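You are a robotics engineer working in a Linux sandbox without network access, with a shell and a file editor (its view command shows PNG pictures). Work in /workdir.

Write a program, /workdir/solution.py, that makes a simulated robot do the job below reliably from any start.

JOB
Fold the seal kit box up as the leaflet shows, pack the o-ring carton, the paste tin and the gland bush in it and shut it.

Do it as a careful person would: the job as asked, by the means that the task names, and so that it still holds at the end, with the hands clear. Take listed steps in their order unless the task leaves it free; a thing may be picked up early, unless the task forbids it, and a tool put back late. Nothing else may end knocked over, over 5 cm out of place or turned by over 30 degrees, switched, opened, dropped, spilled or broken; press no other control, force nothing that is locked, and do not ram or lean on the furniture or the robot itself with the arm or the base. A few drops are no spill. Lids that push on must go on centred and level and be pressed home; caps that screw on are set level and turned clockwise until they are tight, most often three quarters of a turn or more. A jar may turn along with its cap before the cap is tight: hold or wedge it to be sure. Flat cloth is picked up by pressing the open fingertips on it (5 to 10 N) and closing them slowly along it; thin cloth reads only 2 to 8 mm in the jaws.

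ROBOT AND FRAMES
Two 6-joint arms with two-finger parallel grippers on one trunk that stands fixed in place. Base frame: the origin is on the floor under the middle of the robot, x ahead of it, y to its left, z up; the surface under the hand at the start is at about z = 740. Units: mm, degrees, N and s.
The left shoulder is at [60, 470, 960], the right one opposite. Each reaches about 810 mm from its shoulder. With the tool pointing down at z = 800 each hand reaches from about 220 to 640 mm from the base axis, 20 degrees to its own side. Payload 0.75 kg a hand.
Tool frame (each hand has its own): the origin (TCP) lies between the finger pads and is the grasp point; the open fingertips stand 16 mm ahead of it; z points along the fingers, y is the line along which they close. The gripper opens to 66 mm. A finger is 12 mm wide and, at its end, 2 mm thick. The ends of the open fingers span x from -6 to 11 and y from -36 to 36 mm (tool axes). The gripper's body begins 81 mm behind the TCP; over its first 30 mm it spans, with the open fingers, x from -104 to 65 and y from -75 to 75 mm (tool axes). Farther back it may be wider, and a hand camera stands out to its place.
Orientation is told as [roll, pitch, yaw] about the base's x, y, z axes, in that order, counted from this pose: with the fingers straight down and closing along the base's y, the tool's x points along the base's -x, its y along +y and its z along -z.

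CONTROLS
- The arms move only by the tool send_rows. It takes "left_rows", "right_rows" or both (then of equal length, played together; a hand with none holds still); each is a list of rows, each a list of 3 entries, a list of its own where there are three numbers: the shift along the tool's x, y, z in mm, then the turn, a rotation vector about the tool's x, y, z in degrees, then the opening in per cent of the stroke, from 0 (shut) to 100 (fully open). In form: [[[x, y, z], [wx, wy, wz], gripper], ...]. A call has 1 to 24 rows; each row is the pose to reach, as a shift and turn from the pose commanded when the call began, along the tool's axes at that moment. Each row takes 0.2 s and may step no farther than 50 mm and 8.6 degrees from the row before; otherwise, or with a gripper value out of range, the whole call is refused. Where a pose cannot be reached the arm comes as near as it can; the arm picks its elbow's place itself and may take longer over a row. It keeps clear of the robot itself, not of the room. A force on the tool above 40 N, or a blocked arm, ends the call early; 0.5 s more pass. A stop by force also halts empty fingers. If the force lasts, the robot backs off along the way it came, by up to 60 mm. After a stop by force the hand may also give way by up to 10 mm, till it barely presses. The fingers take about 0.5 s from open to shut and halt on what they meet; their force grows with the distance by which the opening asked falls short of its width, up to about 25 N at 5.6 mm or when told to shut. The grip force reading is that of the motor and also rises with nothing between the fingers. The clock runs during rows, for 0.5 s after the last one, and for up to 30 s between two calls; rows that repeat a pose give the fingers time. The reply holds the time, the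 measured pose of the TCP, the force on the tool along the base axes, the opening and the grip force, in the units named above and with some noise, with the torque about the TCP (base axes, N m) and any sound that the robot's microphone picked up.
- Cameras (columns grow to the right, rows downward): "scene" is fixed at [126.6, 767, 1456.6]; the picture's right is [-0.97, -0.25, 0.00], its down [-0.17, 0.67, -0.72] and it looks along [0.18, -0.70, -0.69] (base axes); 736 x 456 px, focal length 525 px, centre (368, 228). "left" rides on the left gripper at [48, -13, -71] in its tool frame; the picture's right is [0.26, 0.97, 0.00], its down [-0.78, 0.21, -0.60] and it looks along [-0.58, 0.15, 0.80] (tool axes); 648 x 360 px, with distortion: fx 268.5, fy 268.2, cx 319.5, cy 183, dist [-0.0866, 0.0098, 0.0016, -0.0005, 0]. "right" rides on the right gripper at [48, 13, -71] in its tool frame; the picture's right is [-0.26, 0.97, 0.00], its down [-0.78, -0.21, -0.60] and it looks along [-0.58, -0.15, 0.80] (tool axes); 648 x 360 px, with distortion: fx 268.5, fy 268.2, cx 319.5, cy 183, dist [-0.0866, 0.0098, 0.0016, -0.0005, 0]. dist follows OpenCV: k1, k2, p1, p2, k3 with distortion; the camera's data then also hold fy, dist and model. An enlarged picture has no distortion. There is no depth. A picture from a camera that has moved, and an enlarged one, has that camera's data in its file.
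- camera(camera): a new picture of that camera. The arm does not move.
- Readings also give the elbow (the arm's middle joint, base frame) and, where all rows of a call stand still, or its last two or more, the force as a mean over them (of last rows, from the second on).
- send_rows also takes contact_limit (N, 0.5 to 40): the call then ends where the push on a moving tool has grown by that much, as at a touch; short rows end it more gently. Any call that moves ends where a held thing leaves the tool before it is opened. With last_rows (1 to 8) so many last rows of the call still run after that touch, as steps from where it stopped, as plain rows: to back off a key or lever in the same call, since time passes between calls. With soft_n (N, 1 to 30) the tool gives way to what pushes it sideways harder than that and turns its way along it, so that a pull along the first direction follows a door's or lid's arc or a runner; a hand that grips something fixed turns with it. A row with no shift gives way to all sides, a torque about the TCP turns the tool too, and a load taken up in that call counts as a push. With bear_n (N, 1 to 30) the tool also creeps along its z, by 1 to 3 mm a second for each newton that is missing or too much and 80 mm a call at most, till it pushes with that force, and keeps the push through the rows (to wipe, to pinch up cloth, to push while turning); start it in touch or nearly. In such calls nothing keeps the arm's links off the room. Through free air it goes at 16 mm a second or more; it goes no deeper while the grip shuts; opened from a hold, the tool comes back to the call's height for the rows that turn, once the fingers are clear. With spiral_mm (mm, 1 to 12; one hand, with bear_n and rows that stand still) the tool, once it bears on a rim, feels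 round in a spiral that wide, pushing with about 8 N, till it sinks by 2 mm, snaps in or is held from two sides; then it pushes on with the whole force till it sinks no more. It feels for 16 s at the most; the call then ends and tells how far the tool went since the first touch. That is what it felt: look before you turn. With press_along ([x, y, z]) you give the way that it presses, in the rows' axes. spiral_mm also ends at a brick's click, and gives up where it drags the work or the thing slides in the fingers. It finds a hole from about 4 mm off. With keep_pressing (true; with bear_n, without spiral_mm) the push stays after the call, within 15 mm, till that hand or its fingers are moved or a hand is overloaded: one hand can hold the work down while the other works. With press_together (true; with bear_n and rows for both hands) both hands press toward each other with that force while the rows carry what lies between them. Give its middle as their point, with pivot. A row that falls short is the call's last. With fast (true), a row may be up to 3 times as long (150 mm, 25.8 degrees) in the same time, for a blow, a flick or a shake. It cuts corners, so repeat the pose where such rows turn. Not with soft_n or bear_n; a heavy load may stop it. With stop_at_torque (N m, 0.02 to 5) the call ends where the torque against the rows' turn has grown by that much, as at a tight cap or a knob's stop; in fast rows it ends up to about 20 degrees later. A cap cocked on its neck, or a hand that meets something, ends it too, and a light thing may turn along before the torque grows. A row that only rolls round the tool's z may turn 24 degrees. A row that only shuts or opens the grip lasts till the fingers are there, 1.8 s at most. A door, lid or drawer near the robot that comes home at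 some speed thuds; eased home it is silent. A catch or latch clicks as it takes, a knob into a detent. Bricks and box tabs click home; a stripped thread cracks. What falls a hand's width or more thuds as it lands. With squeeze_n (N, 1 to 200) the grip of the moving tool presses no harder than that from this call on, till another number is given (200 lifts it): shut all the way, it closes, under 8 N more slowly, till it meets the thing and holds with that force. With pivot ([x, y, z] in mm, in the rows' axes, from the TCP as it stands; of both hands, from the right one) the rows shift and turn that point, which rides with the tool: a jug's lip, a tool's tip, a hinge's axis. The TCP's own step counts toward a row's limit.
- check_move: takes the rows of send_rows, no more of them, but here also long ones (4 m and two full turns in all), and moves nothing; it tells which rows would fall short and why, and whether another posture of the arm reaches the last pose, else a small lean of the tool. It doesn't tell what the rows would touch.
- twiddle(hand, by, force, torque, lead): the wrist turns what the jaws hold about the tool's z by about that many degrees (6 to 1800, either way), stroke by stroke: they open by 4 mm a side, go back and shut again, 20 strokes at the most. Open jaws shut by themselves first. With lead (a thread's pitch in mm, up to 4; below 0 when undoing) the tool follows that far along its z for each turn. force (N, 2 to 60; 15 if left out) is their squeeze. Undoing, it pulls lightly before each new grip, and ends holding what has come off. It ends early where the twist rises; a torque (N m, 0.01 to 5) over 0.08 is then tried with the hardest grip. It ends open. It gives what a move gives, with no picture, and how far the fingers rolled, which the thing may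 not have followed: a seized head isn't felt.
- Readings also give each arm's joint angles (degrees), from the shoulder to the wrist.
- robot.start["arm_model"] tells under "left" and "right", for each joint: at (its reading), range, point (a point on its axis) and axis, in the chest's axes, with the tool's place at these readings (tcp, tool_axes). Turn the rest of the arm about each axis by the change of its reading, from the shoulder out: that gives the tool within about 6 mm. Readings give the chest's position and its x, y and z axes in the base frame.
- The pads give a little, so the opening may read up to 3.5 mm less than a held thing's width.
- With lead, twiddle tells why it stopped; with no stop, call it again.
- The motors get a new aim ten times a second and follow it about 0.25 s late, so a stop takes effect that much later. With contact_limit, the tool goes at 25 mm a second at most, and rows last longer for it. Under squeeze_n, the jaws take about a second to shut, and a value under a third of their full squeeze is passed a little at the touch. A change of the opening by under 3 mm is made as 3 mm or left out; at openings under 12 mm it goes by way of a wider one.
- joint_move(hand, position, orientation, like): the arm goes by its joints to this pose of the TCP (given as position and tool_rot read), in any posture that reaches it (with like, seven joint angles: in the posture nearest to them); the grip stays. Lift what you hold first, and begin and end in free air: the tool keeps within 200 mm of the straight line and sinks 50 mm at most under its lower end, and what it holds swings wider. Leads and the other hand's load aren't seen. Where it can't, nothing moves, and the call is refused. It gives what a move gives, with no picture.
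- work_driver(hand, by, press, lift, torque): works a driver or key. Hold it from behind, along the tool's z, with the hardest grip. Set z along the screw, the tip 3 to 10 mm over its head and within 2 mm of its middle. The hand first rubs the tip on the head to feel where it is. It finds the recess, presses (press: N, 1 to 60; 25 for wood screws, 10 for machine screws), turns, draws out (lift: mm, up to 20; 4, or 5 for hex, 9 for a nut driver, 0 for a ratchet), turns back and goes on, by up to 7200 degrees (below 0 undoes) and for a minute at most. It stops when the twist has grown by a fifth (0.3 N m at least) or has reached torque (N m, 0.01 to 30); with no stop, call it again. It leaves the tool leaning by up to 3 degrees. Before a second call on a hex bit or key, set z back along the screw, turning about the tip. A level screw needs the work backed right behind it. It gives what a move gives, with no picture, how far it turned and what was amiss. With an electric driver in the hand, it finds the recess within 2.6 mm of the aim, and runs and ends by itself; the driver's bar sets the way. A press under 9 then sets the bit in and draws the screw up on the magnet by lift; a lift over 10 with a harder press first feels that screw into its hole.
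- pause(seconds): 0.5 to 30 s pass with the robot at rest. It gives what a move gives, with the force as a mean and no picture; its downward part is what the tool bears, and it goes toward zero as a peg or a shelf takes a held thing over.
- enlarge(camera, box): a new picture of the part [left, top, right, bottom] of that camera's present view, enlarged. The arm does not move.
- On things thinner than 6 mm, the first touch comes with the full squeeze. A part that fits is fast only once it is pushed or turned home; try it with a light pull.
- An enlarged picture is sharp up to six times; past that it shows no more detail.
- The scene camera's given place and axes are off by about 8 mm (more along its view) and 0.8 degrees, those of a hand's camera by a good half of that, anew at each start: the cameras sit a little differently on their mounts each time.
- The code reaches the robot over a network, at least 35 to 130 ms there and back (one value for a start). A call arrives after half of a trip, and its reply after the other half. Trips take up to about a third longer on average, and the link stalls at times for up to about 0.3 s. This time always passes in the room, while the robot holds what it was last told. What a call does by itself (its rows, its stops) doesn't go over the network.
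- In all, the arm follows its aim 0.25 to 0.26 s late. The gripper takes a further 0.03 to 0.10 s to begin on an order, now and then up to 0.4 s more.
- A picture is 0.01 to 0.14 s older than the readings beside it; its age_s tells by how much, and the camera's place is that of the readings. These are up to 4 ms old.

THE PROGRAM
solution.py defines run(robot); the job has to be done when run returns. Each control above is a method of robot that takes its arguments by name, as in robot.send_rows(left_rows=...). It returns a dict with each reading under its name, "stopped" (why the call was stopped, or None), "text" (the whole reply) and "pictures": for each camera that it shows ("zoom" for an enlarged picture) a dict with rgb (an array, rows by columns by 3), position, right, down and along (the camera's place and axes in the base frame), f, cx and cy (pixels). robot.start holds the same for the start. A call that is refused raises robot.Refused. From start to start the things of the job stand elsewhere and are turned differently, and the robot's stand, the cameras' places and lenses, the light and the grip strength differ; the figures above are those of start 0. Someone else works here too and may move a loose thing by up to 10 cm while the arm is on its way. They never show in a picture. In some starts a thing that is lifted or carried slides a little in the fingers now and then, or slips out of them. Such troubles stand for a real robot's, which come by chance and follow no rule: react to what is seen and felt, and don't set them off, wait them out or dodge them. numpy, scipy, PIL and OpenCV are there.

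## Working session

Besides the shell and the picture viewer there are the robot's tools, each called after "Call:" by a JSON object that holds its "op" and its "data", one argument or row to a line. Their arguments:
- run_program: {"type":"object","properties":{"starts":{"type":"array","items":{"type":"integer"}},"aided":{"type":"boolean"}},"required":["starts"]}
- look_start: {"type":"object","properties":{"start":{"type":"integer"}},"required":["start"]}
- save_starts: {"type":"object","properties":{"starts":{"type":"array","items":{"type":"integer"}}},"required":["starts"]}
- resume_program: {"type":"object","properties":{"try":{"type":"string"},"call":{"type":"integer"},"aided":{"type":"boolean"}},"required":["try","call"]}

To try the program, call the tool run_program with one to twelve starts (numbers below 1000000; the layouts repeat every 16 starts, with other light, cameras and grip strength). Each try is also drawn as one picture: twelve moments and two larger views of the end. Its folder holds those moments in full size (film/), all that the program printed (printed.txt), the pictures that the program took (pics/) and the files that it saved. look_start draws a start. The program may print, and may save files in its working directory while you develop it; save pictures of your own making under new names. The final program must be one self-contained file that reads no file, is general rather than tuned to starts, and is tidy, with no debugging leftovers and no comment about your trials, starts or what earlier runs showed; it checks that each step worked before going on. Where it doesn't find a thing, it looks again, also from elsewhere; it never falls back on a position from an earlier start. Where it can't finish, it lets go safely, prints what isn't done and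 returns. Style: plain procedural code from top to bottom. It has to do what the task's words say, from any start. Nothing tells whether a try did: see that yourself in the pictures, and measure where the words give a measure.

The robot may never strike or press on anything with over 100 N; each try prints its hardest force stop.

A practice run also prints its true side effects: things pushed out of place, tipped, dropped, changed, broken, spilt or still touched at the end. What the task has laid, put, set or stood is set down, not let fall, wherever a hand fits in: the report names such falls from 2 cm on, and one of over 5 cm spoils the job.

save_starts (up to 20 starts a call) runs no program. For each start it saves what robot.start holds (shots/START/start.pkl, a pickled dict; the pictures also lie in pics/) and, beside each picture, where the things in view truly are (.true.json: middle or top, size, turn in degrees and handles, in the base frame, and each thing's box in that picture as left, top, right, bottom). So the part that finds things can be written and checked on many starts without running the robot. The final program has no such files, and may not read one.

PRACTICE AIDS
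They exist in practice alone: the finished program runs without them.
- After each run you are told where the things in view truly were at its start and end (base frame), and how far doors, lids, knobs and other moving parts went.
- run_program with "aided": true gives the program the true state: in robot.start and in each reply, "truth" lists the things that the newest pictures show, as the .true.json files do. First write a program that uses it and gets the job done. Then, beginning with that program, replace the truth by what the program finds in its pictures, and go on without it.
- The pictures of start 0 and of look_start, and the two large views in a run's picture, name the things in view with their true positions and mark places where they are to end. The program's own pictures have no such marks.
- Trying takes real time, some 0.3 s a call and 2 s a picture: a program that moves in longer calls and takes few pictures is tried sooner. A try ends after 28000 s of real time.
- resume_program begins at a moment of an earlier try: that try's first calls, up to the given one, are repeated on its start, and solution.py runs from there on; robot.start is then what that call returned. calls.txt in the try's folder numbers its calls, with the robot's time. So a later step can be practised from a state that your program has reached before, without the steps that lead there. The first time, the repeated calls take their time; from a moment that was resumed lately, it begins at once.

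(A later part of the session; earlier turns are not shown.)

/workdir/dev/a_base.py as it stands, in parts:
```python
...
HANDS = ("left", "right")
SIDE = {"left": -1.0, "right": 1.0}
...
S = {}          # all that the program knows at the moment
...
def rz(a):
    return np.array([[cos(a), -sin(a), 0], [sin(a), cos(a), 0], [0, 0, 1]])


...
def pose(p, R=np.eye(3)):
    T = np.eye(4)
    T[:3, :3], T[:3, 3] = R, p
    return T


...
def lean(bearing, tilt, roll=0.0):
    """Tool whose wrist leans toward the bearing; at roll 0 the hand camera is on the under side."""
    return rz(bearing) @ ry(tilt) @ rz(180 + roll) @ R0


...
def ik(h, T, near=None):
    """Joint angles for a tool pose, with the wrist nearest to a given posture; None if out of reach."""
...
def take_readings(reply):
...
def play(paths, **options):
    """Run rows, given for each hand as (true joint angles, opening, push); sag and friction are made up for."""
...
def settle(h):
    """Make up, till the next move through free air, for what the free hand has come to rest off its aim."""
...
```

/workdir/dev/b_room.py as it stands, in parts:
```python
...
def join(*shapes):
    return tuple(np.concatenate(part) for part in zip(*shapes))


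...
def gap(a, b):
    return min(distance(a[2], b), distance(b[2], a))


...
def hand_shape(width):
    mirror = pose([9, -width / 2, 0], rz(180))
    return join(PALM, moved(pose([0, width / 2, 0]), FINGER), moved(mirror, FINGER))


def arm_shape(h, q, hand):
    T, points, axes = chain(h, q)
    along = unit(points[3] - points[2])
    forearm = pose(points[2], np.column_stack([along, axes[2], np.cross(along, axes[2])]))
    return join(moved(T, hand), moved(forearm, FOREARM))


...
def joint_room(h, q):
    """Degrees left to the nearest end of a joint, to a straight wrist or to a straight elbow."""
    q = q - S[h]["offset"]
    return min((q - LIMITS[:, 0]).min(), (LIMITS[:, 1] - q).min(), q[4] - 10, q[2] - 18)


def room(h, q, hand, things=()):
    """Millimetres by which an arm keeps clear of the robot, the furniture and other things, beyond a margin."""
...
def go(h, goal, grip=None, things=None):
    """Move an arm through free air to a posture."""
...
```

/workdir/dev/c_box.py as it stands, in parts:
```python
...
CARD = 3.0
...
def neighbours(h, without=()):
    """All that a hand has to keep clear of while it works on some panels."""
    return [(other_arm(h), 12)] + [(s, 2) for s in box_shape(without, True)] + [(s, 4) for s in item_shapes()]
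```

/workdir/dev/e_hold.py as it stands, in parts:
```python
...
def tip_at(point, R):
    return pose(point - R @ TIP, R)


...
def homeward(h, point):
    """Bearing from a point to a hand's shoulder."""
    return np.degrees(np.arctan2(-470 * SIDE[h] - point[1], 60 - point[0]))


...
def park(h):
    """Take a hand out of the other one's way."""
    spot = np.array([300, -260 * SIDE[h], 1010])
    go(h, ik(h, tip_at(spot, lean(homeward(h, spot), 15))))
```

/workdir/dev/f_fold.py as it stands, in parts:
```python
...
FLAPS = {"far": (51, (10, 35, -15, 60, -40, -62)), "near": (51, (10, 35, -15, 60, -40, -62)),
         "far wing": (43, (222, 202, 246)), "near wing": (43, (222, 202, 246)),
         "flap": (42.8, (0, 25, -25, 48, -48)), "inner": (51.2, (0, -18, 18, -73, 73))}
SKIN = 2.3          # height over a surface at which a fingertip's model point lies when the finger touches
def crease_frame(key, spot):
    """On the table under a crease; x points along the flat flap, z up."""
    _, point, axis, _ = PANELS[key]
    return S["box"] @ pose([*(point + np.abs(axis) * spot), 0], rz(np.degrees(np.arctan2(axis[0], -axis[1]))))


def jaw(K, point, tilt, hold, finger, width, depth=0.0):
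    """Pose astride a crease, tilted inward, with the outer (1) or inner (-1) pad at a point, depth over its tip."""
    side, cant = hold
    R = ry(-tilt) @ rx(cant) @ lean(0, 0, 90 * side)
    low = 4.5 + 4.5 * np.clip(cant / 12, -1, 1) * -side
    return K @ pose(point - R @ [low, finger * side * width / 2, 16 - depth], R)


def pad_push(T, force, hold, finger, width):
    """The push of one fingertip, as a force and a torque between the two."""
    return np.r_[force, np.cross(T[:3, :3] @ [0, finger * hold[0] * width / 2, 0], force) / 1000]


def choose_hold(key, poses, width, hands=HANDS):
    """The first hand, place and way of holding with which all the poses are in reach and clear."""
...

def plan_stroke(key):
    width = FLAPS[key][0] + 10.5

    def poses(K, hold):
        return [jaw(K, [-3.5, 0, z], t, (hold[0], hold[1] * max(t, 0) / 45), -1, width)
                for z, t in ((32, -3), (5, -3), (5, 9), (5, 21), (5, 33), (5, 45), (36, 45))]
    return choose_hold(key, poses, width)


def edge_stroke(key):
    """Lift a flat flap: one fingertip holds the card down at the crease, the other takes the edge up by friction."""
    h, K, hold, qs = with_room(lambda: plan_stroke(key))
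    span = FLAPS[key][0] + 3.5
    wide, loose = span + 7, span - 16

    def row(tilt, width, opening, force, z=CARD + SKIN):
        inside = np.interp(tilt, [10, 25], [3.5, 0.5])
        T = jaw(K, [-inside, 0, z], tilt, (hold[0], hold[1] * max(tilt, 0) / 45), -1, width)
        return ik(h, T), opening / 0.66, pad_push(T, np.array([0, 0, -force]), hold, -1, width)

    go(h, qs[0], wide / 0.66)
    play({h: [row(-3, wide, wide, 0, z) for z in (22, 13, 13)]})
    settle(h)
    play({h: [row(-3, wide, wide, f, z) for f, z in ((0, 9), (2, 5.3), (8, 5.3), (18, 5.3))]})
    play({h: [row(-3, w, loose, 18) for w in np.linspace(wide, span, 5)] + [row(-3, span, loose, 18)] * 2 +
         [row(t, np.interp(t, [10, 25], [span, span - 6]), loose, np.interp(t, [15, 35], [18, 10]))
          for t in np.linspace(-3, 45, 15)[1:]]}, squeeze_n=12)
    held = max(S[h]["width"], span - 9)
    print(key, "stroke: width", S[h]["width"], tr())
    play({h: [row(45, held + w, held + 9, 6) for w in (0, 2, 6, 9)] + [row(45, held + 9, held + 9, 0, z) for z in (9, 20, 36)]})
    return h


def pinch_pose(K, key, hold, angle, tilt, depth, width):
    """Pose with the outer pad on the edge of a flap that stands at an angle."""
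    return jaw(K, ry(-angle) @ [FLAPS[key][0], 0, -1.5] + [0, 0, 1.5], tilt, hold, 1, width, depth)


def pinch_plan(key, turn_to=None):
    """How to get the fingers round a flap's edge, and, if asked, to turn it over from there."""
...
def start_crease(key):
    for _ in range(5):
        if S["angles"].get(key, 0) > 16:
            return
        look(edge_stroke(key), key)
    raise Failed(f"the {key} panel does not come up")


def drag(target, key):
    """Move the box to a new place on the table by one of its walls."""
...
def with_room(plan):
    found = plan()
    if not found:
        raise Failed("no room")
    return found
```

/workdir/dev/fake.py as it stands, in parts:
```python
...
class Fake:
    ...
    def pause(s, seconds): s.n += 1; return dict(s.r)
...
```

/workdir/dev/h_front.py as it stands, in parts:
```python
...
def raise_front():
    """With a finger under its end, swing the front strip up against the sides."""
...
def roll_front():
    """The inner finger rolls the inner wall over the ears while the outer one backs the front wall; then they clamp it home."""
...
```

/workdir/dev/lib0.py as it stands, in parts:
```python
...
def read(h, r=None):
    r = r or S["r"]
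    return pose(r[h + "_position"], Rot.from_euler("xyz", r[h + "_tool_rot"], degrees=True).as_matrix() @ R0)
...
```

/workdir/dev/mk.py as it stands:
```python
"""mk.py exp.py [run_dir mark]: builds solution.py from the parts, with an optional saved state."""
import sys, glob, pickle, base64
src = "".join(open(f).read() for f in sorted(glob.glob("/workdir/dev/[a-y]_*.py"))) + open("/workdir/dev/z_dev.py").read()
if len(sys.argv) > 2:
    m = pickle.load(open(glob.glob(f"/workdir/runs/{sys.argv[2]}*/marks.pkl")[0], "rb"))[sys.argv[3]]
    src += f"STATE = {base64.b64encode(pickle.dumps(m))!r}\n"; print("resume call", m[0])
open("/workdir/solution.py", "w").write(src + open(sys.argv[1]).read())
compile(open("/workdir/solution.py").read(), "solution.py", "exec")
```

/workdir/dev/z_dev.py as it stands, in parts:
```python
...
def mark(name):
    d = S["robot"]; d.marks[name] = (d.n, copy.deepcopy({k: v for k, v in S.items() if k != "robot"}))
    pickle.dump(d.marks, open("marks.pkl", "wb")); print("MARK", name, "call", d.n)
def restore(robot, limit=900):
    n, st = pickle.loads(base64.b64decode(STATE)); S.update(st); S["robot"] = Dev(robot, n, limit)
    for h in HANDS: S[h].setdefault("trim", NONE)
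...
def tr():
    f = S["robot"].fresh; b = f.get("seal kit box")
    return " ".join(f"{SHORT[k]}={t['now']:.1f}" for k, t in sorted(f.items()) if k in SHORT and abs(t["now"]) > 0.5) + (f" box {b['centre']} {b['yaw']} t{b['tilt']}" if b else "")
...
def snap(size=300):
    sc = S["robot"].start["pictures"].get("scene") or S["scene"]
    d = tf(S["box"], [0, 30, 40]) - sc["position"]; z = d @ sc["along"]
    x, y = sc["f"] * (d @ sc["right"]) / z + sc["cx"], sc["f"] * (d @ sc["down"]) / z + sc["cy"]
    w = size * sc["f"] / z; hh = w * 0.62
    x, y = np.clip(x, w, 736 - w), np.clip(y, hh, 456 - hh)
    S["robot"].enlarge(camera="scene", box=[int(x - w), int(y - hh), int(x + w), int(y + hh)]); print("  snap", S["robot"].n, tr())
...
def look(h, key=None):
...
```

```bash
cd /workdir; cat runs/040_start12/printed.txt | cut -c1-220 | head -40; cat tmp/lg.py; ls runs/040_start12/pics | tail -20; sed -n 85,110p runs/040_start12/calls.txt | cut -c1-200
```

```text
near pinch: width 1.8 depth 14 near=80.7 farB=-0.6 far=79.7 box [389.0, 131.0, 742.0] 0.0 t0
look 75 box [357.9 216.2] 4.9 {'near': 79.1, 'far': 79.7}
MARK placed call 75
far back ear left pinched 2.0 near=79.1 farF=-0.6 far=81.1 box [358.0, 216.0, 742.0] 5.0 t0
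held 1.8 near=79.1 farB=145.0 farF=-0.6 far=79.7 box [357.0, 216.0, 742.0] 5.0 t0
look 91 box [357.7 216.7] 5.0 {'near': 79.1, 'far': 80.0, 'far back ear': 86.7}
near back ear left pinched 2.0 nearB=-0.9 near=77.3 farF=-0.6 far=80.0 top=0.6 box [357.0, 217.0, 741.0] 5.0 t0
held 1.8 nearB=146.3 near=78.7 farB=86.6 far=80.0 top=0.6 box [357.0, 216.0, 741.0] 5.0 t0
look 108 box [357.2 216.3] 5.2 {'near': 78.5, 'near back ear': 87.5, 'far': 80.0, 'far back ear': 86.6}
far front ear left pinched 1.8 nearB=87.5 near=78.5 farB=86.6 far=80.7 box [357.0, 216.0, 742.0] 5.0 t0
held 1.8 back=0.6 front=-2.4 inner=1.3 nearB=87.5 near=78.4 farB=86.6 farF=146.2 far=81.8 box [357.0, 216.0, 742.0] 5.0 t1
look 126 box [357.2 216.1] 5.2 {'near': 78.4, 'far front ear': 87.4, 'near back ear': 87.5, 'far': 80.5, 'far back ear': 86.6}
near front ear left pinched 1.8 front=-1.0 nearB=87.5 near=77.2 farB=86.6 farF=87.4 far=80.5 box [357.0, 216.0, 742.0] 5.0 t0
held 1.8 front=-3.2 inner=1.7 nearB=87.4 nearF=145.9 near=77.0 farB=86.6 farF=87.4 far=80.5 top=0.8 box [357.0, 216.0, 743.0] 5.0 t1
look 142 box [357.1 216.3] 5.2 {'near': 77.8, 'near front ear': 87.2, 'far front ear': 87.4, 'near back ear': 87.4, 'far': 80.5, 'far back ear': 86.6}
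MARK ears call 142
  snap 143 nearB=87.4 nearF=87.2 near=77.8 farB=86.6 farF=87.4 far=80.5 box [357.0, 216.0, 742.0] 5.0 t0
far pinch: width 1.8 depth 14 nearB=87.4 nearF=87.2 near=77.7 farB=86.6 farF=87.4 far=81.1 box [354.0, 216.0, 742.0] 5.0 t0
look 152 box [365.8 112.3] 1.9 {'near': 77.7, 'near front ear': 87.1, 'far front ear': 107.6, 'near back ear': 87.4, 'far': 79.4, 'far back ear': 86.5}
MARK placed2 call 152
touch nearB=87.4 nearF=87.1 near=77.7 farB=86.5 farF=87.4 far=79.0 box [366.0, 113.0, 741.0] 2.0 t0 [  -2.2 -187.4    3.3] [-3.9 -8.   2. ]
lifted inner=0.7 nearB=87.4 nearF=87.1 near=77.7 farB=86.5 farF=87.4 far=79.0 box [366.0, 114.0, 741.0] 2.0 t0
look 168 box [366.1 113.6] 2.1 {'near': 77.7, 'near front ear': 87.1, 'far front ear': 87.4, 'near back ear': 87.4, 'far': 79.0, 'far back ear': 86.5}
MARK started call 168
raised nearB=87.3 nearF=87.1 near=77.7 farB=82.5 farF=87.4 far=79.0 box [366.0, 114.0, 741.0] 2.0 t0
look 186 box [366.1 113.5] 2.2 {'near': 77.7, 'near front ear': 87.1, 'far front ear': 87.4, 'near back ear': 87.3, 'far': 79.0, 'far back ear': 82.5}
MARK raised call 186
  snap 187 nearB=87.3 nearF=87.1 near=77.7 farB=82.5 farF=87.4 far=79.0 box [366.0, 113.0, 742.0] 2.0 t0
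Traceback (most recent call last):
  File "solution.py", line 960, in run
    roll_front(); look("right", "inner"); mark("rolled"); snap()
    ~~~~~~~~~~^^
  File "solution.py", line 840, in roll_front
    *way, holder = with_room(lambda: plan_strip(poses, wide, (20,), (0,)))
                   ~~~~~~~~~^^^^^^^^^^^^^^^^^^^^^^^^^^^^^^^^^^^^^^^^^^^^^^
  File "solution.py", line 672, in with_room
import sys, pickle, glob
exec("".join(open(f).read() for f in sorted(glob.glob("/workdir/dev/[a-y]_*.py"))))
np.set_printoptions(precision=1, suppress=True, linewidth=200)
d = glob.glob(f"/workdir/runs/{sys.argv[1]}*")[0]
log = pickle.load(open(d + "/log.pkl", "rb")); st = pickle.load(open(d + "/marks.pkl", "rb"))[sys.argv[2]][1]; S.update(st)
B = inv(S["box"])
for e in log:
    if int(sys.argv[3]) <= e["n"] <= int(sys.argv[4]):
        h = e["h"]; q = ik(h, e["T"], np.delete(np.array(e["j"], float), 2)); T = B @ fk(h, q + S[h]["offset"]); A = B @ fk(h, e["aim"])
        print(e["n"], h[0], len(e["rows"]), "tip", tf(T, TIP), "aim", tf(A, TIP), "z", A[:3, 2] * 100, "y", A[:3, 1] * 100, "F", B[:3, :3] @ e["F"], "q", np.round(q), "STOP" if e["stopped"] else "")
if len(sys.argv) > 5:
    Q = {}
    for e in log:
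        h = e["h"]; Q[h] = ik(h, e["T"], np.delete(np.array(e["j"], float), 2))
        if int(sys.argv[3]) <= e["n"] <= int(sys.argv[4]) and len(Q) == 2:
            A = {k: arm_shape(k, Q[k], hand_shape(24)) for k in Q}; At = {k: arm_shape(k, Q[k] + S[k]["offset"], hand_shape(24)) for k in Q}
            qt = ik(h, e["told"], Q[h])
            print(e["n"], h, "gap read", round(gap(A["left"], A["right"])), "true", round(gap(At["left"], At["right"])), "q", Q[h], "told", qt, "aim-off", e["aim"] - S[h]["offset"], e["j"][2])
115_left.json
115_left.png
135_left.json
135_left.png
156_left.json
156_left.png
175_left.json
175_left.png
176_zoom.json
176_zoom.png
185_left.json
185_left.png
203_right.json
203_right.png
222_right.json
222_right.png
223_scene.json
223_scene.png
224_zoom.json
224_zoom.png
85 216.8 s send_rows
86 237.3 s pause
87 241.6 s send_rows
88 244.4 s send_rows
89 246.2 s send_rows
90 247.7 s send_rows
91 247.8 s camera
92 250.0 s send_rows
93 250.8 s send_rows
94 252.1 s send_rows
95 253.3 s send_rows
96 254.5 s send_rows
97 257.1 s send_rows
98 259.6 s send_rows
99 260.9 s send_rows
100 263.7 s send_rows
101 269.1 s send_rows
102 274.1 s send_rows
103 294.7 s pause
104 298.9 s send_rows
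105 301.8 s send_rows
106 303.6 s send_rows
107 305.1 s send_rows
108 305.2 s camera
109 310.2 s send_rows
110 315.7 s send_rows
```

View /workdir/runs/040_start12/film.png

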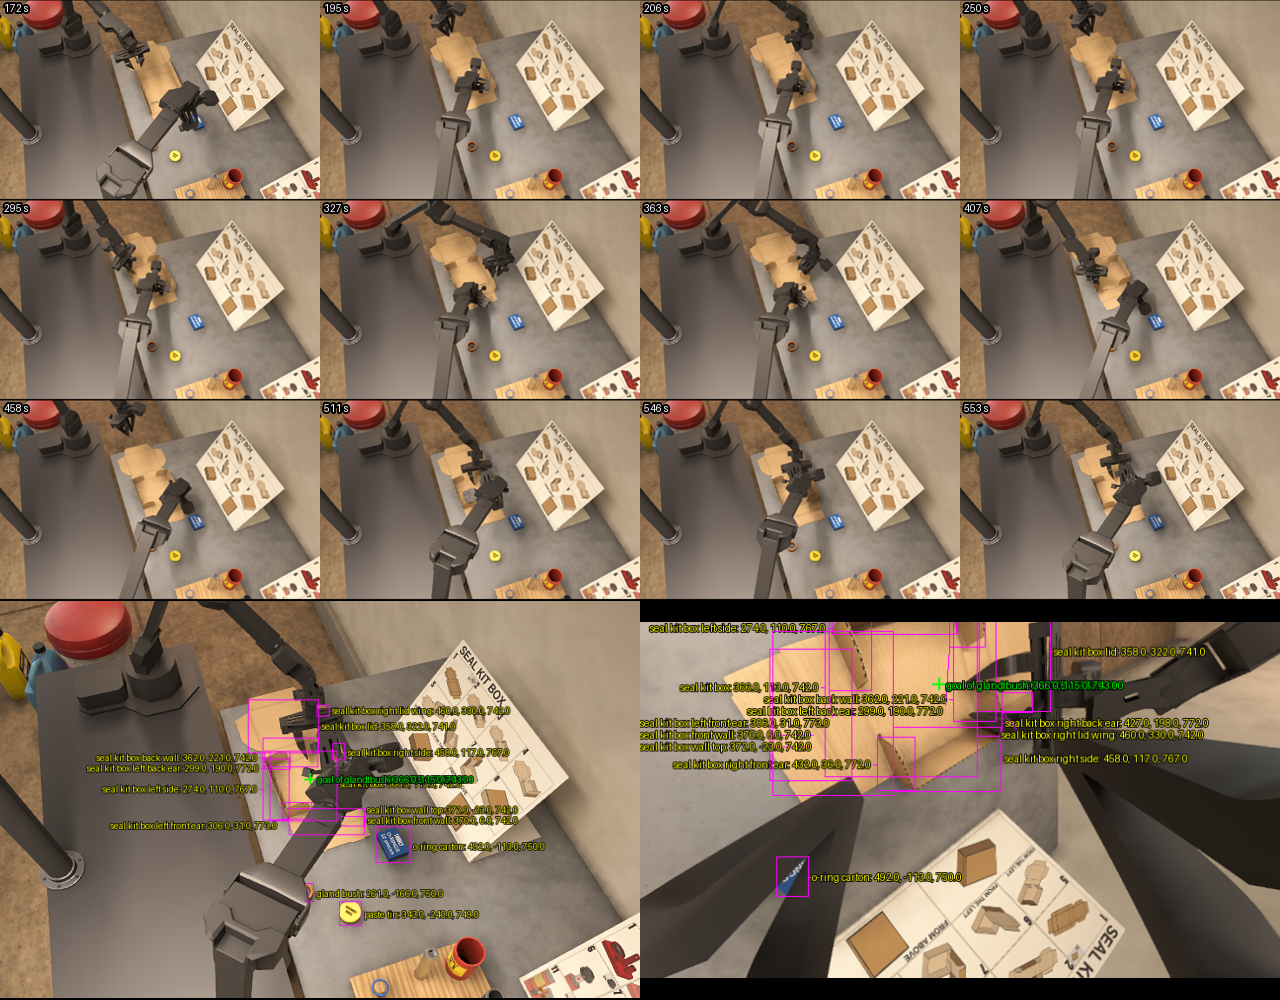

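```bash
cd /workdir; python3 tmp/lg.py 040 placed2 143 170 | cut -c1-230
```

```text
144 l 15 tip [ 92.6 119.1  71.2] aim [ 91.1 119.8  66.6] z [-15.6  -0.9 -98.8] y [ 98.6   5.7 -15.6] F [-7.9  4.8  0.4] q [ 29.  36.  82.   5.  70. -58.] 
145 l 2 tip [ 92.2 118.2  60.4] aim [ 89.5 119.7  56.7] z [-15.6  -0.9 -98.8] y [ 98.6   5.7 -15.6] F [ 1.6 -0.8  2.3] q [ 29.  37.  83.   5.  69. -58.] 
146 l 3 tip [ 90.6 119.3  56.5] aim [ 89.5 119.7  56.7] z [-15.6  -0.9 -98.8] y [ 98.6   5.7 -15.6] F [ 1.5 -0.1  1.8] q [ 29.  37.  83.   5.  68. -58.] 
147 l 4 tip [ 85.2 118.7  38.1] aim [ 86.4 119.5  37. ] z [-15.6  -0.9 -98.8] y [ 98.6   5.7 -15.6] F [ 1.4 -1.2  1.2] q [ 29.  39.  85.   5.  65. -58.] 
148 l 6 tip [ 84.4 118.6  37.6] aim [ 86.  119.5  38.6] z [-15.6  -0.9 -98.8] y [ 98.6   5.7 -15.6] F [ 6.5 -3.9 -0.4] q [ 29.  39.  85.   5.  65. -58.] 
149 l 12 tip [91.1  0.9 41.6] aim [91.4 -0.3 39.6] z [-15.6   0.5 -98.8] y [ 98.7  -3.2 -15.6] F [-8.7 10.   0.2] q [ 39.  53.  56.   5.  79. -51.] 
150 l 6 tip [94.2 -1.4 71.5] aim [96.8 -0.4 74.1] z [-15.6   0.5 -98.8] y [ 98.7  -3.2 -15.6] F [-0.7 -0.2 -4.5] q [ 39.  52.  52.   5.  84. -51.] 
151 l 4 tip [ 96.9  -2.8 184.4] aim [ 96.8  -0.4 184.1] z [-15.6   0.5 -98.8] y [ 98.7  -3.2 -15.6] F [ 0.1 -0.8 -3. ] q [ 39.  50.  33.   5. 104. -49.] 
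153 l 10 tip [-62.2 148.6 273.5] aim [-61.  149.7 270. ] z [ 18.9 -17.7 -96.6] y [68.2 73.1  0. ] F [ 5.6 -3.4  2.6] q [ 41. -17. 115.  -1.  68.   0.] 
154 r 20 tip [ -78.4 -370.9  268.7] aim [ -77.8 -370.   270. ] z [ 20.   16.4 -96.6] y [-63.4  77.3  -0. ] F [3.8 3.9 1.9] q [ 43. -16. 115.  -5.  66.   2.] 
155 l 9 tip [-7.3 29.6 41.8] aim [-7.7 29.1 38.9] z [ 22.1 -26.1 -94. ] y [76.3 64.6  0. ] F [-3.1  5.7  1.3] q [ 48.  24. 115.  -1.  23.   1.] 
156 l 3 tip [-7.5 28.8 37.9] aim [-7.7 29.1 38.9] z [ 22.1 -26.1 -94. ] y [76.3 64.6  0. ] F [-2.9  4.8  1.9] q [ 48.  24. 115.  -2.  22.   1.] 
157 l 9 tip [ 0.4 18.9  5.6] aim [ 0. 20.  6.] z [ 22.1 -26.1 -94. ] y [76.3 64.6  0. ] F [ 2.6 -2.9 30.1] q [ 48.  31. 112.  -1.  19.   0.] 
158 r 24 tip [  -1.4 -170.5   60. ] aim [  -0.  -165.3   50.6] z [ -0.   42.3 -90.6] y [ -0.  -90.6 -42.3] F [-3.9 -6.2  2.7] q [  48.   33.   95.   24.   38. -149.] 
159 r 1 tip [  -0.2 -165.8   49.1] aim [  -0.  -165.3   50.6] z [ -0.   42.3 -90.6] y [ -0.  -90.6 -42.3] F [-4.9 -4.8  2.7] q [  48.   35.   95.   26.   36. -156.] 
160 r 4 tip [  -1.1 -166.3   22.8] aim [   0.  -165.3   24.6] z [  0.   42.3 -90.6] y [ -0.  -90.6 -42.3] F [-1.6 -2.2  2.3] q [  48.   38.   95.   27.   34. -159.] 
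161 r 3 tip [  -1.2 -166.2   22.4] aim [   0.  -165.3   24.6] z [  0.   42.3 -90.6] y [ -0.  -90.6 -42.3] F [-2.4 -3.6  0.7] q [  48.   38.   95.   28.   34. -159.] 
162 r 8 tip [  -2.1 -157.1   16.4] aim [   0.  -159.3   15.6] z [  0.   42.3 -90.6] y [ -0.  -90.6 -42.3] F [-4.2 -7.9  2. ] q [  49.   40.   93.   28.   33. -159.] 
163 r 16 tip [ -10.9 -126.4   77.9] aim [  -0.  -138.    78.5] z [  0.   42.3 -90.6] y [  0.  -90.6 -42.3] F [-0.1 -0.4 -4.3] q [  52.   35.   88.   22.   41. -149.] 
165 r 7 tip [   0.1 -161.4   87.9] aim [   0.  -159.7   90.9] z [ -0.   42.3 -90.6] y [ -0.  -90.6 -42.3] F [-0.7  0.3 -4.7] q [  49.   31.   92.   22.   42. -151.] 
166 l 5 tip [-7.9 27.  37.9] aim [-7.7 29.1 38.9] z [ 22.1 -26.1 -94. ] y [76.3 64.6  0. ] F [ 4.6 -5.4 -4.5] q [ 48.  25. 114.  -1.  22.   0.] 
167 r 4 tip [  -0.3 -161.1  196.8] aim [   0.  -159.7  200.9] z [ -0.   42.3 -90.6] y [ -0.  -90.6 -42.3] F [ 0.   0.  -3.4] q [  49.   22.   84.   16.   58. -142.] 
169 l 23 tip [32.5 40.6 42.1] aim [31.4 43.3 38.9] z [ -3.6 -34.  -94. ] y [-99.4  10.5   0. ] F [-5.   3.4  2.2] q [ 35.  30. 104.  27.  40. 100.] 
170 l 3 tip [33.4 41.7 41.2] aim [31.4 43.3 38.9] z [ -3.6 -34.  -94. ] y [-99.4  10.5   0. ] F [ 0.2 -1.2  2.2] q [ 34.  30. 104.  28.  40.  99.] 
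```

```bash
cd /workdir; python3 - <<'E'
import re
s=open('dev/f_fold.py').read()
old=s[s.index("def plan_stroke"):s.index("def pinch_pose")]
new='''def plan_stroke(key):
    width = FLAPS[key][0] + 10.5
    for most in (45, 38, 32, 27) if key == "inner" else (45,):
        def poses(K, hold):
            return [jaw(K, [-3.5, 0, z], t, (hold[0], hold[1] * max(t, 0) / most), -1, width)
                    for z, t in [(32, -3)] + [(5, t) for t in np.linspace(-3, most, 5)] + [(36, most)]]
        found = choose_hold(key, poses, width)
        if found:
            return (*found, most)
    return None


def edge_stroke(key):
    """Lift a flat flap: one fingertip holds the card down at the crease, the other takes the edge up by friction."""
    h, K, hold, qs, most = with_room(lambda: plan_stroke(key))
    span = FLAPS[key][0] + 3.5
    wide, loose = span + 7, span - 16

    def row(tilt, width, opening, force, z=CARD + SKIN):
        inside = np.interp(tilt, [10, 25], [3.5, 0.5])
        T = jaw(K, [-inside, 0, z], tilt, (hold[0], hold[1] * max(tilt, 0) / most), -1, width)
        return ik(h, T), opening / 0.66, pad_push(T, np.array([0, 0, -force]), hold, -1, width)

    go(h, qs[0], wide / 0.66)
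    play({h: [row(-3, wide, wide, 0, z) for z in (22, 13, 13)]})
    settle(h)
    play({h: [row(-3, wide, wide, f, z) for f, z in ((0, 9), (2, 5.3), (8, 5.3), (18, 5.3))]})
    play({h: [row(-3, w, loose, 18) for w in np.linspace(wide, span, 5)] + [row(-3, span, loose, 18)] * 2 +
         [row(t, np.interp(t, [10, 25], [span, span - 6]), loose, np.interp(t, [15, 35], [18, 10]))
          for t in np.linspace(-3, most, 15)[1:]]}, squeeze_n=12)
    held = max(S[h]["width"], span - 9)
    print(key, h, hold, most, "stroke: width", S[h]["width"], tr())
    if most < 45:
        take_readings(S["robot"].pause(seconds=10))
    play({h: [row(most, held + w, held + 9, 6) for w in (0, 2, 6, 9)] + [row(most, held + 9, held + 9, 0, z) for z in (9, 20, 36)]})
    return h


'''
s=s.replace(old,new)
open('dev/f_fold.py','w').write(s)
E
cat > dev/x24.py <<'E'
def run(robot):
    restore(robot, 1500)
    S["angles"]["far front ear"] = 87.4
    park("left"); park("right")
    start_crease("inner"); mark("started")
    raise_front(); look("right", "inner"); mark("raised"); snap()
    roll_front(); look("right", "inner"); mark("rolled"); snap()
E
cat dev/fake.py; python3 dev/mk.py dev/x24.py 040 placed2; timeout 100 python3 dev/fake.py 12 2>&1 | tail -20
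```

```text
"""Offline stand-in for the robot: ideal arms, no contact; catches hangs and bad rows."""
import sys, pickle, numpy as np, json, os
from scipy.spatial.transform import Rotation as Rot
os.chdir("/workdir/tmp")
ns = {}; exec(compile(open("/workdir/solution.py").read(), "solution.py", "exec"), ns)
st = int(sys.argv[1])
class Fake:
    class Refused(Exception): pass
    def __init__(s):
        s.start = pickle.load(open(f"/workdir/shots/{st}/start.pkl", "rb"))
        s.start["truth"] = [t for c in ("scene", "left", "right") for t in json.load(open(f"/workdir/shots/{st}/pics/000_{c}.true.json"))["things"]]
        s.r = dict(s.start); s.n = 0; s.T = None
    def send_rows(s, **kw):
        s.n += 1; r = dict(s.r); S = ns["S"]
        for h in ("left", "right"):
            rows = kw.get(h + "_rows"); P = np.eye(4)
            assert len(rows or []) <= 24
            for p, w, g in rows or []:
                T = ns["pose"](p, ns["rv"](w)); d, a = ns["apart"](T, P); P = T
                assert d <= 50 and a <= 8.6 and 0 <= g <= 100, (d, a, g)
            q = S[h]["aim"] - S[h]["offset"]; P = ns["fk"](h, q)
            if (q < ns["LIMITS"][:, 0]).any() or (q > ns["LIMITS"][:, 1]).any(): print("UNREACHABLE", h, P[:3, 3], q)
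            r[h + "_position"] = P[:3, 3].tolist(); r[h + "_width"] = max(2.0, S[h]["grip"] * .66)
            r[h + "_tool_rot"] = Rot.from_matrix(P[:3, :3] @ ns["R0"]).as_euler("xyz", degrees=True).tolist()
            r[h + "_joint angles"] = np.insert(q, 2, 0).tolist()
        r['stopped'] = None; s.r = r; return r
    def camera(s, camera): s.n += 1; return dict(s.r)
    def pause(s, seconds): s.n += 1; return dict(s.r)
    def enlarge(s, camera, box): s.n += 1; return dict(s.r, pictures={"zoom": s.start["pictures"][camera]})
def fake_look(h, key=None):
    S = ns["S"]; a = S["angles"].get(key, 0)
    if key == "inner": S["angles"].update([dict(front=16, top=1, inner=1), dict(front=55, top=9, inner=9), dict(front=90, top=90, inner=90)][(a > 0) + (a > 5)])
    elif key in ("far", "near"): S["angles"][key] = 22 if a < 16 else max(a, 80)
    elif key == "back": S["angles"][key] = 54
    elif key: S["angles"][key] = 87
    q = ns["ik"](h, ns["pose"]([0, 0, 50]) @ ns["aimed"](h))
    if q is not None: ns["go"](h, q)
ns["look"] = fake_look; _sync = ns["sync"]; ns["sync"] = lambda: _sync() if "items" not in ns["S"] else None
f = Fake(); ns["run"](f); print("calls", f.n)
resume call 152
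Traceback (most recent call last):
  File "/workdir/dev/fake.py", line 39, in <module>
    f = Fake(); ns["run"](f); print("calls", f.n)
                ~~~~~~~~~^^^
  File "solution.py", line 959, in run
    start_crease("inner"); mark("started")
    ~~~~~~~~~~~~^^^^^^^^^
  File "solution.py", line 658, in start_crease
    look(edge_stroke(key), key)
         ~~~~~~~~~~~^^^^^
  File "solution.py", line 572, in edge_stroke
    h, K, hold, qs, most = with_room(lambda: plan_stroke(key))
                           ~~~~~~~~~^^^^^^^^^^^^^^^^^^^^^^^^^^
  File "solution.py", line 677, in with_room
    raise Failed("no room")
Failed: no room
```

```bash
cd /workdir; cat > tmp/st.py <<'E'
import sys, pickle, glob
exec("".join(open(f).read() for f in sorted(glob.glob("/workdir/dev/[a-y]_*.py"))))
np.set_printoptions(precision=1, suppress=True, linewidth=200)
def load(run, mark):
    S.update(pickle.load(open(glob.glob(f"/workdir/runs/{run}*")[0] + "/marks.pkl", "rb"))[mark][1])
def parked():
    for h in HANDS:
        spot = np.array([300, -260 * SIDE[h], 1010]); S[h]["aim"] = ik(h, tip_at(spot, lean(homeward(h, spot), 15)))
def why(h, T, width, things):
    q = ik(h, T)
    if q is None: return "reach"
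    hand = hand_shape(width); arm = arm_shape(h, q, hand)
    return f"j{joint_room(h, q):.0f} r{room(h, q, hand):.0f} " + ",".join(f"{gap(arm, s) - m:.0f}" for s, m in things)
E
cat > tmp/w1.py <<'E'
exec(open("/workdir/tmp/st.py").read())
load("040", "placed2"); parked(); S["angles"]["far front ear"] = 87.4
for hold in ((1, 0), (-1, 0)):
    K = crease_frame("inner", 0)
    print(hold, [why("right", jaw(K, [-3.5, 0, 5], t, hold, -1, 61.7), 61.7, neighbours("right", ("inner",))) for t in (-3, 5, 10, 15, 20, 27)])
E
python3 tmp/w1.py
```

```text
(1, 0) ['j23 r75 249,28,69,94,74', 'j19 r75 216,20,74,103,83', 'j16 r75 196,15,76,108,87', 'j12 r69 177,10,78,114,91', 'j8 r63 160,6,80,119,96', 'j-2 r53 138,3,83,123,102']
(-1, 0) ['j22 r78 251,28,71,94,74', 'j18 r80 217,20,74,103,83', 'j15 r75 197,15,76,108,87', 'j11 r69 178,10,78,114,91', 'j6 r63 162,6,80,119,96', 'j-6 r53 140,3,83,123,102']
```

```bash
cd /workdir; cat > tmp/w1.py <<'E'
exec(open("/workdir/tmp/st.py").read())
load("040", "ears"); parked(); S["angles"]["far front ear"] = 87.4
for hold in ((1, 0), (-1, 0), (1, 14), (1, -14)):
    K = crease_frame("inner", 0)
    print(hold, [why("left", jaw(K, [-3.5, 0, 5], t, hold, -1, 61.7), 61.7, neighbours("left", ("inner",))) for t in (-3, 10, 20, 27, 32, 38, 45)])
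for y in (60, 85, 110, 135, 160, 185, 215):
    S["box"] = pose([360, y, 740], rz(5)); f = plan_stroke("inner"); print(y, f and (f[0], f[2], f[4]))
E
python3 tmp/w1.py
```

```text
(1, 0) ['j19 r78 214,28,96,183,146', 'j27 r75 263,15,113,210,166', 'j25 r63 278,5,123,221,177', 'j17 r53 290,3,129,226,185', 'j0 r46 298,-0,132,229,188', 'j11 r37 309,-1,137,234,192', 'j20 r25 323,-1,142,240,197']
(-1, 0) ['j19 r78 217,28,96,183,147', 'j26 r75 263,15,113,210,166', 'j26 r63 278,5,123,221,177', 'j20 r53 291,3,129,226,185', 'j17 r46 298,-0,132,229,188', 'j17 r37 309,-1,137,234,192', 'j21 r25 323,-1,142,240,197']
(1, 14) ['j23 r60 209,27,104,180,135', 'j26 r58 256,13,116,207,159', 'j11 r55 273,1,125,219,174', 'j1 r47 285,-8,128,227,182', 'j-3 r40 293,-8,132,230,188', 'j1 r31 303,-9,136,234,194', 'j12 r20 316,-10,142,240,199']
(1, -14) ['j14 r61 233,27,89,188,156', 'j22 r64 270,14,107,212,171', 'j23 r56 285,2,120,223,180', 'j11 r47 296,-7,128,226,184', 'j1 r40 304,-10,134,230,187', 'j1 r31 315,-9,139,235,191', 'j16 r20 329,-12,145,241,197']
60 ('right', (1, 0), 27)
85 ('right', (1, 0), 27)
110 None
135 None
160 ('left', (1, 0), 27)
185 ('left', (1, 0), 27)
215 ('left', (1, 0), 27)
```

```bash
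cd /workdir; cat > dev/x24.py <<'E'
def run(robot):
    restore(robot, 1500)
    park("right")
    start_crease("inner"); mark("started"); park("left")
    raise_front(); look("right", "inner"); mark("raised"); snap()
    park("right")
    drag(pose([365, 105, 740], rz(0)), "far"); mark("placed2")
    park("left"); park("right")
    roll_front(); look("right", "inner"); mark("rolled"); snap()
E
sed -i 's/        if S\["angles"\].get(key, 0) > 16:/        if S["angles"].get(key, 0) > (9 if key == "inner" else 16):/' dev/f_fold.py
sed -i 's/\[dict(front=16, top=1, inner=1), dict(front=55, top=9, inner=9)/[dict(front=0, top=1, inner=12), dict(front=55, top=9, inner=19)/; s/\[(a > 0) + (a > 5)\]/[int(a > 5) + int(a > 15)]/' dev/fake.py
python3 dev/mk.py dev/x24.py 040 ears; timeout 100 python3 dev/fake.py 12 2>&1 | tail -20
```

```text
resume call 142
MARK started call 151
raised  box [312.0, 55.0, 741.0] -3.0 t0
MARK raised call 162
  snap 163  box [312.0, 55.0, 741.0] -3.0 t0
far pinch: width 2.0 depth 14  box [312.0, 55.0, 741.0] -3.0 t0
MARK placed2 call 172
over  box [312.0, 55.0, 741.0] -3.0 t0 [-1.1 -0.3 -0.3]
over  box [312.0, 55.0, 741.0] -3.0 t0 [-1.1 -0.3 -0.3]
over  box [312.0, 55.0, 741.0] -3.0 t0 [-1.1 -0.3 -0.3]
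  snap 181  box [312.0, 55.0, 741.0] -3.0 t0
MARK over call 181
down  box [312.0, 55.0, 741.0] -3.0 t0 [-1.1 -0.3 -0.3] 35.714285714285715
down  box [312.0, 55.0, 741.0] -3.0 t0 [-1.1 -0.3 -0.3] 28.666666666666668
down  box [312.0, 55.0, 741.0] -3.0 t0 [-1.1 -0.3 -0.3] 19.77777777777778
down  box [312.0, 55.0, 741.0] -3.0 t0 [-1.1 -0.3 -0.3] 10.999999999999998
clamp  box [312.0, 55.0, 741.0] -3.0 t0 [-1.1 -0.3 -0.3] 2.0
MARK clamp call 186
MARK rolled call 189
  snap 190  box [312.0, 55.0, 741.0] -3.0 t0
calls 48
```

Call:
{"op": "resume_program", "data": {
  "try": "040_start12",
  "call": 142,
  "aided": true
}}

```text
start 12: the program ran to its end; ended at 624 s after 67 calls; force stops 0; side effects: none; picture: runs/041_start12/film.png
truly, at the start (base frame, mm): seal kit box middle [312.0, 55.0, 741.0], turned -3.0 degrees; o-ring carton middle [492.0, -113.0, 750.0], turned -86.0 degrees; seal kit box inside top [312.0, 57.0, 743.0], turned -3.0 degrees; paste tin middle [343.0, -240.0, 749.0], turned -52.0 degrees; gland bush middle [261.0, -166.0, 750.0], turned -93.0 degrees; jack ram middle [432.0, -407.0, 820.0], turned -90.0 degrees; seal kit box inner wall middle [302.0, -109.0, 741.0], turned to -0.0 degrees (shut 90.0, open 0.0); seal kit box wall top middle [304.0, -81.0, 741.0], turned to -0.0 degrees (shut 90.0, open 0.0); wiper ring middle [344.0, -409.0, 769.0], turned -90.0 degrees; seal kit box right front ear middle [417.0, -58.0, 741.0], turned to -0.0 degrees (shut 90.0, open 0.0); seal kit box front wall middle [306.0, -52.0, 741.0], turned to -0.0 degrees (shut 90.0, open 0.0); seal kit box left side middle [200.0, 62.0, 741.0], turned to -0.0 degrees (shut 90.0, open 0.0); seal kit box back wall middle [318.0, 162.0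, 741.0], turned to -0.0 degrees (shut 90.0, open 0.0); oil tank middle [512.0, -417.0, 808.0], turned -90.0 degrees; seal kit box left front ear middle [194.0, -46.0, 741.0], turned to -0.0 degrees (shut 90.0, open 0.0); seal kit box left back ear middle [206.0, 168.0, 741.0], turned to 0.0 degrees (shut 90.0, open 0.0)
truly, at the end (base frame, mm): seal kit box middle [359.0, 118.0, 742.0], turned -2.0 degrees; o-ring carton middle [492.0, -113.0, 750.0], turned -86.0 degrees; seal kit box inside top [359.0, 120.0, 743.0], turned -2.0 degrees; paste tin middle [343.0, -240.0, 749.0], turned -52.0 degrees; gland bush middle [261.0, -166.0, 750.0], turned -93.0 degrees; seal kit box right back ear middle [424.0, 198.0, 772.0], turned to 82.1 degrees (shut 90.0, open 0.0); seal kit box right side middle [450.0, 115.0, 767.0], turned to 79.8 degrees (shut 90.0, open 0.0); seal kit box back wall middle [362.0, 225.0, 742.0], turned to 0.0 degrees (shut 90.0, open 0.0); seal kit box left back ear middle [298.0, 199.0, 772.0], turned to 87.2 degrees (shut 90.0, open 0.0); seal kit box inner wall middle [355.0, 12.0, 815.0], turned to 18.0 degrees (shut 90.0, open 0.0); seal kit box right front ear middle [418.0, 37.0, 772.0], turned to 87.3 degrees (shut 90.0, open 0.0); seal kit box left side middle [267.0, 121.0, 767.0], turned to 79.5 degrees (shut 90.0, open 0.0); seal kit box front wall middle [356.0, 22.0, 763.0], turned to 55.0 degrees (shut 90.0, open 0.0); seal kit box wall top middle [355.0, 7.0, 787.0], turned to 28.9 degrees (shut 90.0, open 0.0); seal kit box left front ear middle [294.0, 40.0, 772.0], turned to 87.2 degrees (shut 90.0, open 0.0); seal kit box lid middle [365.0, 327.0, 742.0], turned to -0.0 degrees (shut 90.0, open 0.0)
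truly, parts that move: seal kit box inner wall turns from 90 (shut) to 0 (open) degrees: -0 at the start, -0 to 35.3 on the way, 18 at the end; seal kit box wall top turns from 90 (shut) to 0 (open) degrees: -0 at the start, -0.1 to 50 on the way, 28.9 at the end; seal kit box right front ear turns from 90 (shut) to 0 (open) degrees: -0 at the start, -0.6 to 146.2 on the way, 87.3 at the end; seal kit box front wall turns from 90 (shut) to 0 (open) degrees: -0 at the start, -3.2 to 96.2 on the way, 55 at the end; seal kit box left side turns from 90 (shut) to 0 (open) degrees: -0 at the start, -0 to 80.7 on the way, 79.5 at the end; seal kit box back wall turns from 90 (shut) to 0 (open) degrees: -0 at the start, -0.7 to 0.6 on the way, 0 at the end; seal kit box left front ear turns from 90 (shut) to 0 (open) degrees: -0 at the start, -0.3 to 145.9 on the way, 87.2 at the end; seal kit box left back ear turns from 90 (shut) to 0 (open) degrees: 0 at the start, -0.9 to 146.3 on the way, 87.2 at the end
=80.3 top=9.5 box [357.0, 217.0, 741.0] 5.0 t0
look 176 box [356.9 217.3] 5.1 {'near': 77.6, 'near front ear': 87.2, 'far front ear': 87.4, 'near back ear': 87.3, 'front': 52.4, 'inner': 14.1, 'far': 79.8, 'far back ear': 86.5}
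MARK raised call 176
  snap 177 front=52.4 inner=14.1 nearB=87.3 nearF=87.2 near=77.6 farB=86.5 farF=87.4 far=79.8 top=1.4 box [357.0, 217.0, 742.0] 5.0 t0
far pinch: width 1.8 depth 14 front=52.3 inner=14.1 nearB=87.3 nearF=87.2 near=77.5 farB=86.5 farF=87.4 far=80.5 top=1.4 box [353.0, 218.0, 742.0] 5.0 t0
look 188 box [361.4 104.4] 0.3 {'near': 77.5, 'near front ear': 87.1, 'far front ear': 87.4, 'near back ear': 87.3, 'front': 51.8, 'inner': 14.1, 'far': 79.8, 'far back ear': 86.5}
MARK placed2 call 188
over front=90.5 inner=15.8 nearB=87.3 nearF=90.7 near=77.5 farB=83.8 farF=90.5 far=79.8 top=3.3 box [361.0, 105.0, 741.0] 0.0 t0 [-3.6 -8.7  1.4]
over front=94.9 inner=29.8 nearB=87.3 nearF=114.3 near=77.1 farB=83.3 farF=122.8 far=79.0 top=15.5 box [361.0, 105.0, 741.0] 0.0 t0 [ -3.6 -10.8   3.7]
over front=96.2 inner=31.4 nearB=87.3 nearF=118.9 near=76.0 farB=82.8 farF=130.7 far=78.2 top=40.7 box [361.0, 105.0, 741.0] 0.0 t0 [ -4.4 -13.1   9.1]
  snap 199 front=96.2 inner=31.4 nearB=87.3 nearF=119.0 near=76.0 farB=82.7 farF=130.7 far=78.1 top=40.8 box [361.0, 105.0, 741.0] 0.0 t0
MARK over call 199
down front=96.2 inner=33.7 nearB=87.3 nearF=120.4 near=76.8 farB=82.2 farF=127.0 far=77.1 top=41.3 box [361.0, 105.0, 741.0] 0.0 t0 [ -4.1 -10.3  13.5] 36.0
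down front=96.2 inner=35.3 nearB=87.3 nearF=121.6 near=77.4 farB=82.1 farF=125.4 far=76.7 top=41.8 box [361.0, 105.0, 741.0] 0.0 t0 [ -7.2 -15.5  21.2] 30.3
down front=95.9 inner=33.5 nearB=87.3 nearF=122.8 near=77.9 farB=82.1 farF=125.2 far=77.2 top=44.4 box [361.0, 105.0, 741.0] 0.0 t0 [ -6.4 -11.7  23.6] 19.0
down front=95.4 inner=33.7 nearB=87.3 nearF=123.0 near=78.2 farB=82.1 farF=125.3 far=77.6 top=45.5 box [361.0, 105.0, 741.0] 0.0 t0 [ 2.7 10.2 19.3] 12.6
clamp front=94.7 inner=33.8 nearB=87.3 nearF=123.0 near=79.3 farB=82.1 farF=124.9 far=78.8 top=47.5 box [361.0, 105.0, 741.0] 0.0 t0 [ 1.   9.1 18.8] 0.0
MARK clamp call 204
look 208 box [358.4 118.2] -1.7 {'near': 79.5, 'near front ear': 87.2, 'far front ear': 87.3, 'near back ear': 87.2, 'front': 55.0, 'top': 28.9, 'inner': 18.0, 'far': 79.8, 'far back ear': 82.1}
MARK rolled call 208
  snap 209 front=55.0 inner=18.0 nearB=87.2 nearF=87.2 near=79.5 farB=82.1 farF=87.3 far=79.8 top=28.9 box [359.0, 118.0, 742.0] -2.0 t0
```

```bash
cd /workdir; head -8 runs/041_start12/printed.txt | cut -c1-250; python3 tmp/lg.py 041 placed2 189 208 | cut -c1-200; ls runs/041_start12/pics/*.png
```

```text
inner left (1, 0) 27 stroke: width 52.0 inner=19.5 nearB=87.4 nearF=87.2 near=77.8 farB=86.6 farF=87.4 far=80.5 top=12.3 box [357.0, 214.0, 742.0] 5.0 t0
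look 153 box [357. 216.] 5.3 {'near': 77.8, 'near front ear': 87.1, 'far front ear': 87.3, 'near back ear': 87.3, 'inner': 6.4, 'far': 80.5, 'far back ear': 86.5}
inner left (1, 0) 27 stroke: width 51.0 inner=28.5 nearB=87.3 nearF=87.1 near=77.8 farB=86.5 farF=87.3 far=80.5 top=10.5 box [358.0, 214.0, 742.0] 5.0 t0
look 162 box [357.8 217.1] 5.0 {'near': 77.8, 'near front ear': 87.0, 'far front ear': 87.2, 'near back ear': 87.3, 'inner': 11.9, 'far': 80.5, 'far back ear': 86.5}
MARK started call 162
raised front=91.5 inner=23.3 nearB=87.3 nearF=95.7 near=77.7 farB=86.5 farF=97.5 far=80.3 top=9.5 box [357.0, 217.0, 741.0] 5.0 t0
look 176 box [356.9 217.3] 5.1 {'near': 77.6, 'near front ear': 87.2, 'far front ear': 87.4, 'near back ear': 87.3, 'front': 52.4, 'inner': 14.1, 'far': 79.8, 'far back ear': 86.5}
MARK raised call 176
189 l 10 tip [-59.1 156.  272.7] aim [-60.4 155.9 270. ] z [ 19.4 -17.2 -96.6] y [66.3 74.9  0. ] F [ 5.1 -3.1  1.3] q [ 41. -17. 115.  -1.  68.  -0.] 
190 r 1 tip [ -64.8 -367.   267.5] aim [ -63.5 -364.1  270. ] z [ 19.6  16.9 -96.6] y [-65.4  75.6   0. ] F [1.  2.2 0.6] q [ 43. -16. 115.  -5.  66.   1.] 
191 l 22 tip [32.7 38.7 43.1] aim [31.2 41.9 38.9] z [ -3.4 -34.  -94. ] y [-99.5   9.9  -0. ] F [-5.9  3.6  1.8] q [ 36.  30. 103.  27.  40. 100.] 
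192 l 3 tip [31.6 40.7 39. ] aim [31.2 41.9 38.9] z [ -3.4 -34.  -94. ] y [-99.5   9.9  -0. ] F [ 0.8 -1.8  2.4] q [ 36.  31. 103.  27.  40. 100.] 
193 l 9 tip [30.3 31.3  6.3] aim [30. 30.  6.] z [ -3.4 -34.  -94. ] y [-99.5   9.9  -0. ] F [ 1.2 -0.9 31.2] q [ 37.  36. 102.  29.  36.  98.] 
194 r 23 tip [   2.9 -174.4   87.7] aim [   4.5 -173.7   89.3] z [ 43.8  30.7 -84.5] y [ -0.  -94.  -34.2] F [-3.1 -6.2  1.8] q [ 60.  24. 109. -41.  21. -85.] 
195 r 3 tip [   2.9 -172.    89. ] aim [   4.5 -173.7   89.3] z [ 43.8  30.7 -84.5] y [ -0.  -94.  -34.2] F [-3.  -5.6  2.1] q [ 60.  24. 109. -40.  21. -87.] 
196 r 16 tip [  5.8 -94.6  83.7] aim [  4.5 -91.5  85. ] z [ 43.8  30.7 -84.5] y [ -0.  -94.  -34.2] F [-3.7 -8.7  1.4] q [ 65.  35.  90. -35.  30. -88.] 
197 r 5 tip [  6.9 -74.3  74.4] aim [  4.5 -71.8  72.6] z [ 43.8  30.7 -84.5] y [  0.  -94.  -34.2] F [ -3.7 -10.8   3.7] q [ 66.  39.  84. -35.  32. -87.] 
198 r 5 tip [  8.1 -62.4  59.6] aim [  4.5 -63.2  51.4] z [ 43.8  30.7 -84.5] y [  0.  -94.  -34.2] F [ -4.5 -13.1   9.1] q [ 67.  42.  82. -36.  30. -86.] 
200 r 4 tip [  8.4 -59.2  60.9] aim [  4.5 -65.4  42.4] z [ 43.8  20.2 -87.6] y [ -0.  -97.4 -22.5] F [ -4.2 -10.3  13.5] q [ 68.  45.  76. -35.  39. -89.] 
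201 r 4 tip [  9.3 -57.7  62.1] aim [  4.5 -68.4  30.8] z [ 43.8   9.4 -89.4] y [ -0.  -99.5 -10.5] F [ -7.3 -15.5  21.2] q [ 69.  48.  69. -35.  48. -93.] 
202 r 4 tip [ 10.2 -54.1  63.1] aim [  4.5 -72.6  20.3] z [ 43.8   0.  -89.9] y [   0. -100.   -0.] F [ -6.5 -11.7  23.6] q [ 70.  51.  62. -35.  56. -96.] 
203 r 4 tip [ 10.2 -51.8  63.2] aim [  4.5 -77.   16.1] z [ 43.8   0.  -89.9] y [  -0. -100.   -0.] F [ 2.8 10.2 19.3] q [ 70.  51.  63. -36.  54. -95.] 
204 r 5 tip [ 10.2 -53.2  62.2] aim [  4.5 -77.   16.1] z [ 43.8   0.  -89.9] y [  -0. -100.   -0.] F [ 1.1  9.1 18.8] q [ 70.  50.  64. -36.  54. -95.] 
205 r 10 tip [-15.2 -77.1  71.4] aim [-21.8 -77.   70. ] z [ 43.8  -0.  -89.9] y [  -0. -100.    0.] F [ 6.  10.7  0. ] q [ 71.  47.  67. -33.  60. -95.] 
206 l 5 tip [30.2 42.3 37.1] aim [31.2 41.9 38.9] z [ -3.4 -34.  -94. ] y [-99.5   9.9   0. ] F [ 5.  -3.6 -4.1] q [ 36.  31. 104.  27.  40.  99.] 
207 r 4 tip [-23.7 -77.1 176.5] aim [-21.8 -77.  180. ] z [ 43.8  -0.  -89.9] y [  -0. -100.    0.] F [ 0.5  0.7 -4.2] q [  72.   39.   60.  -30.   73. -103.] 
runs/041_start12/pics/176_left.png
runs/041_start12/pics/188_left.png
runs/041_start12/pics/198_left.png
runs/041_start12/pics/214_right.png
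runs/041_start12/pics/215_zoom.png
runs/041_start12/pics/227_left.png
runs/041_start12/pics/238_zoom.png
runs/041_start12/pics/248_right.png
runs/041_start12/pics/249_zoom.png
```

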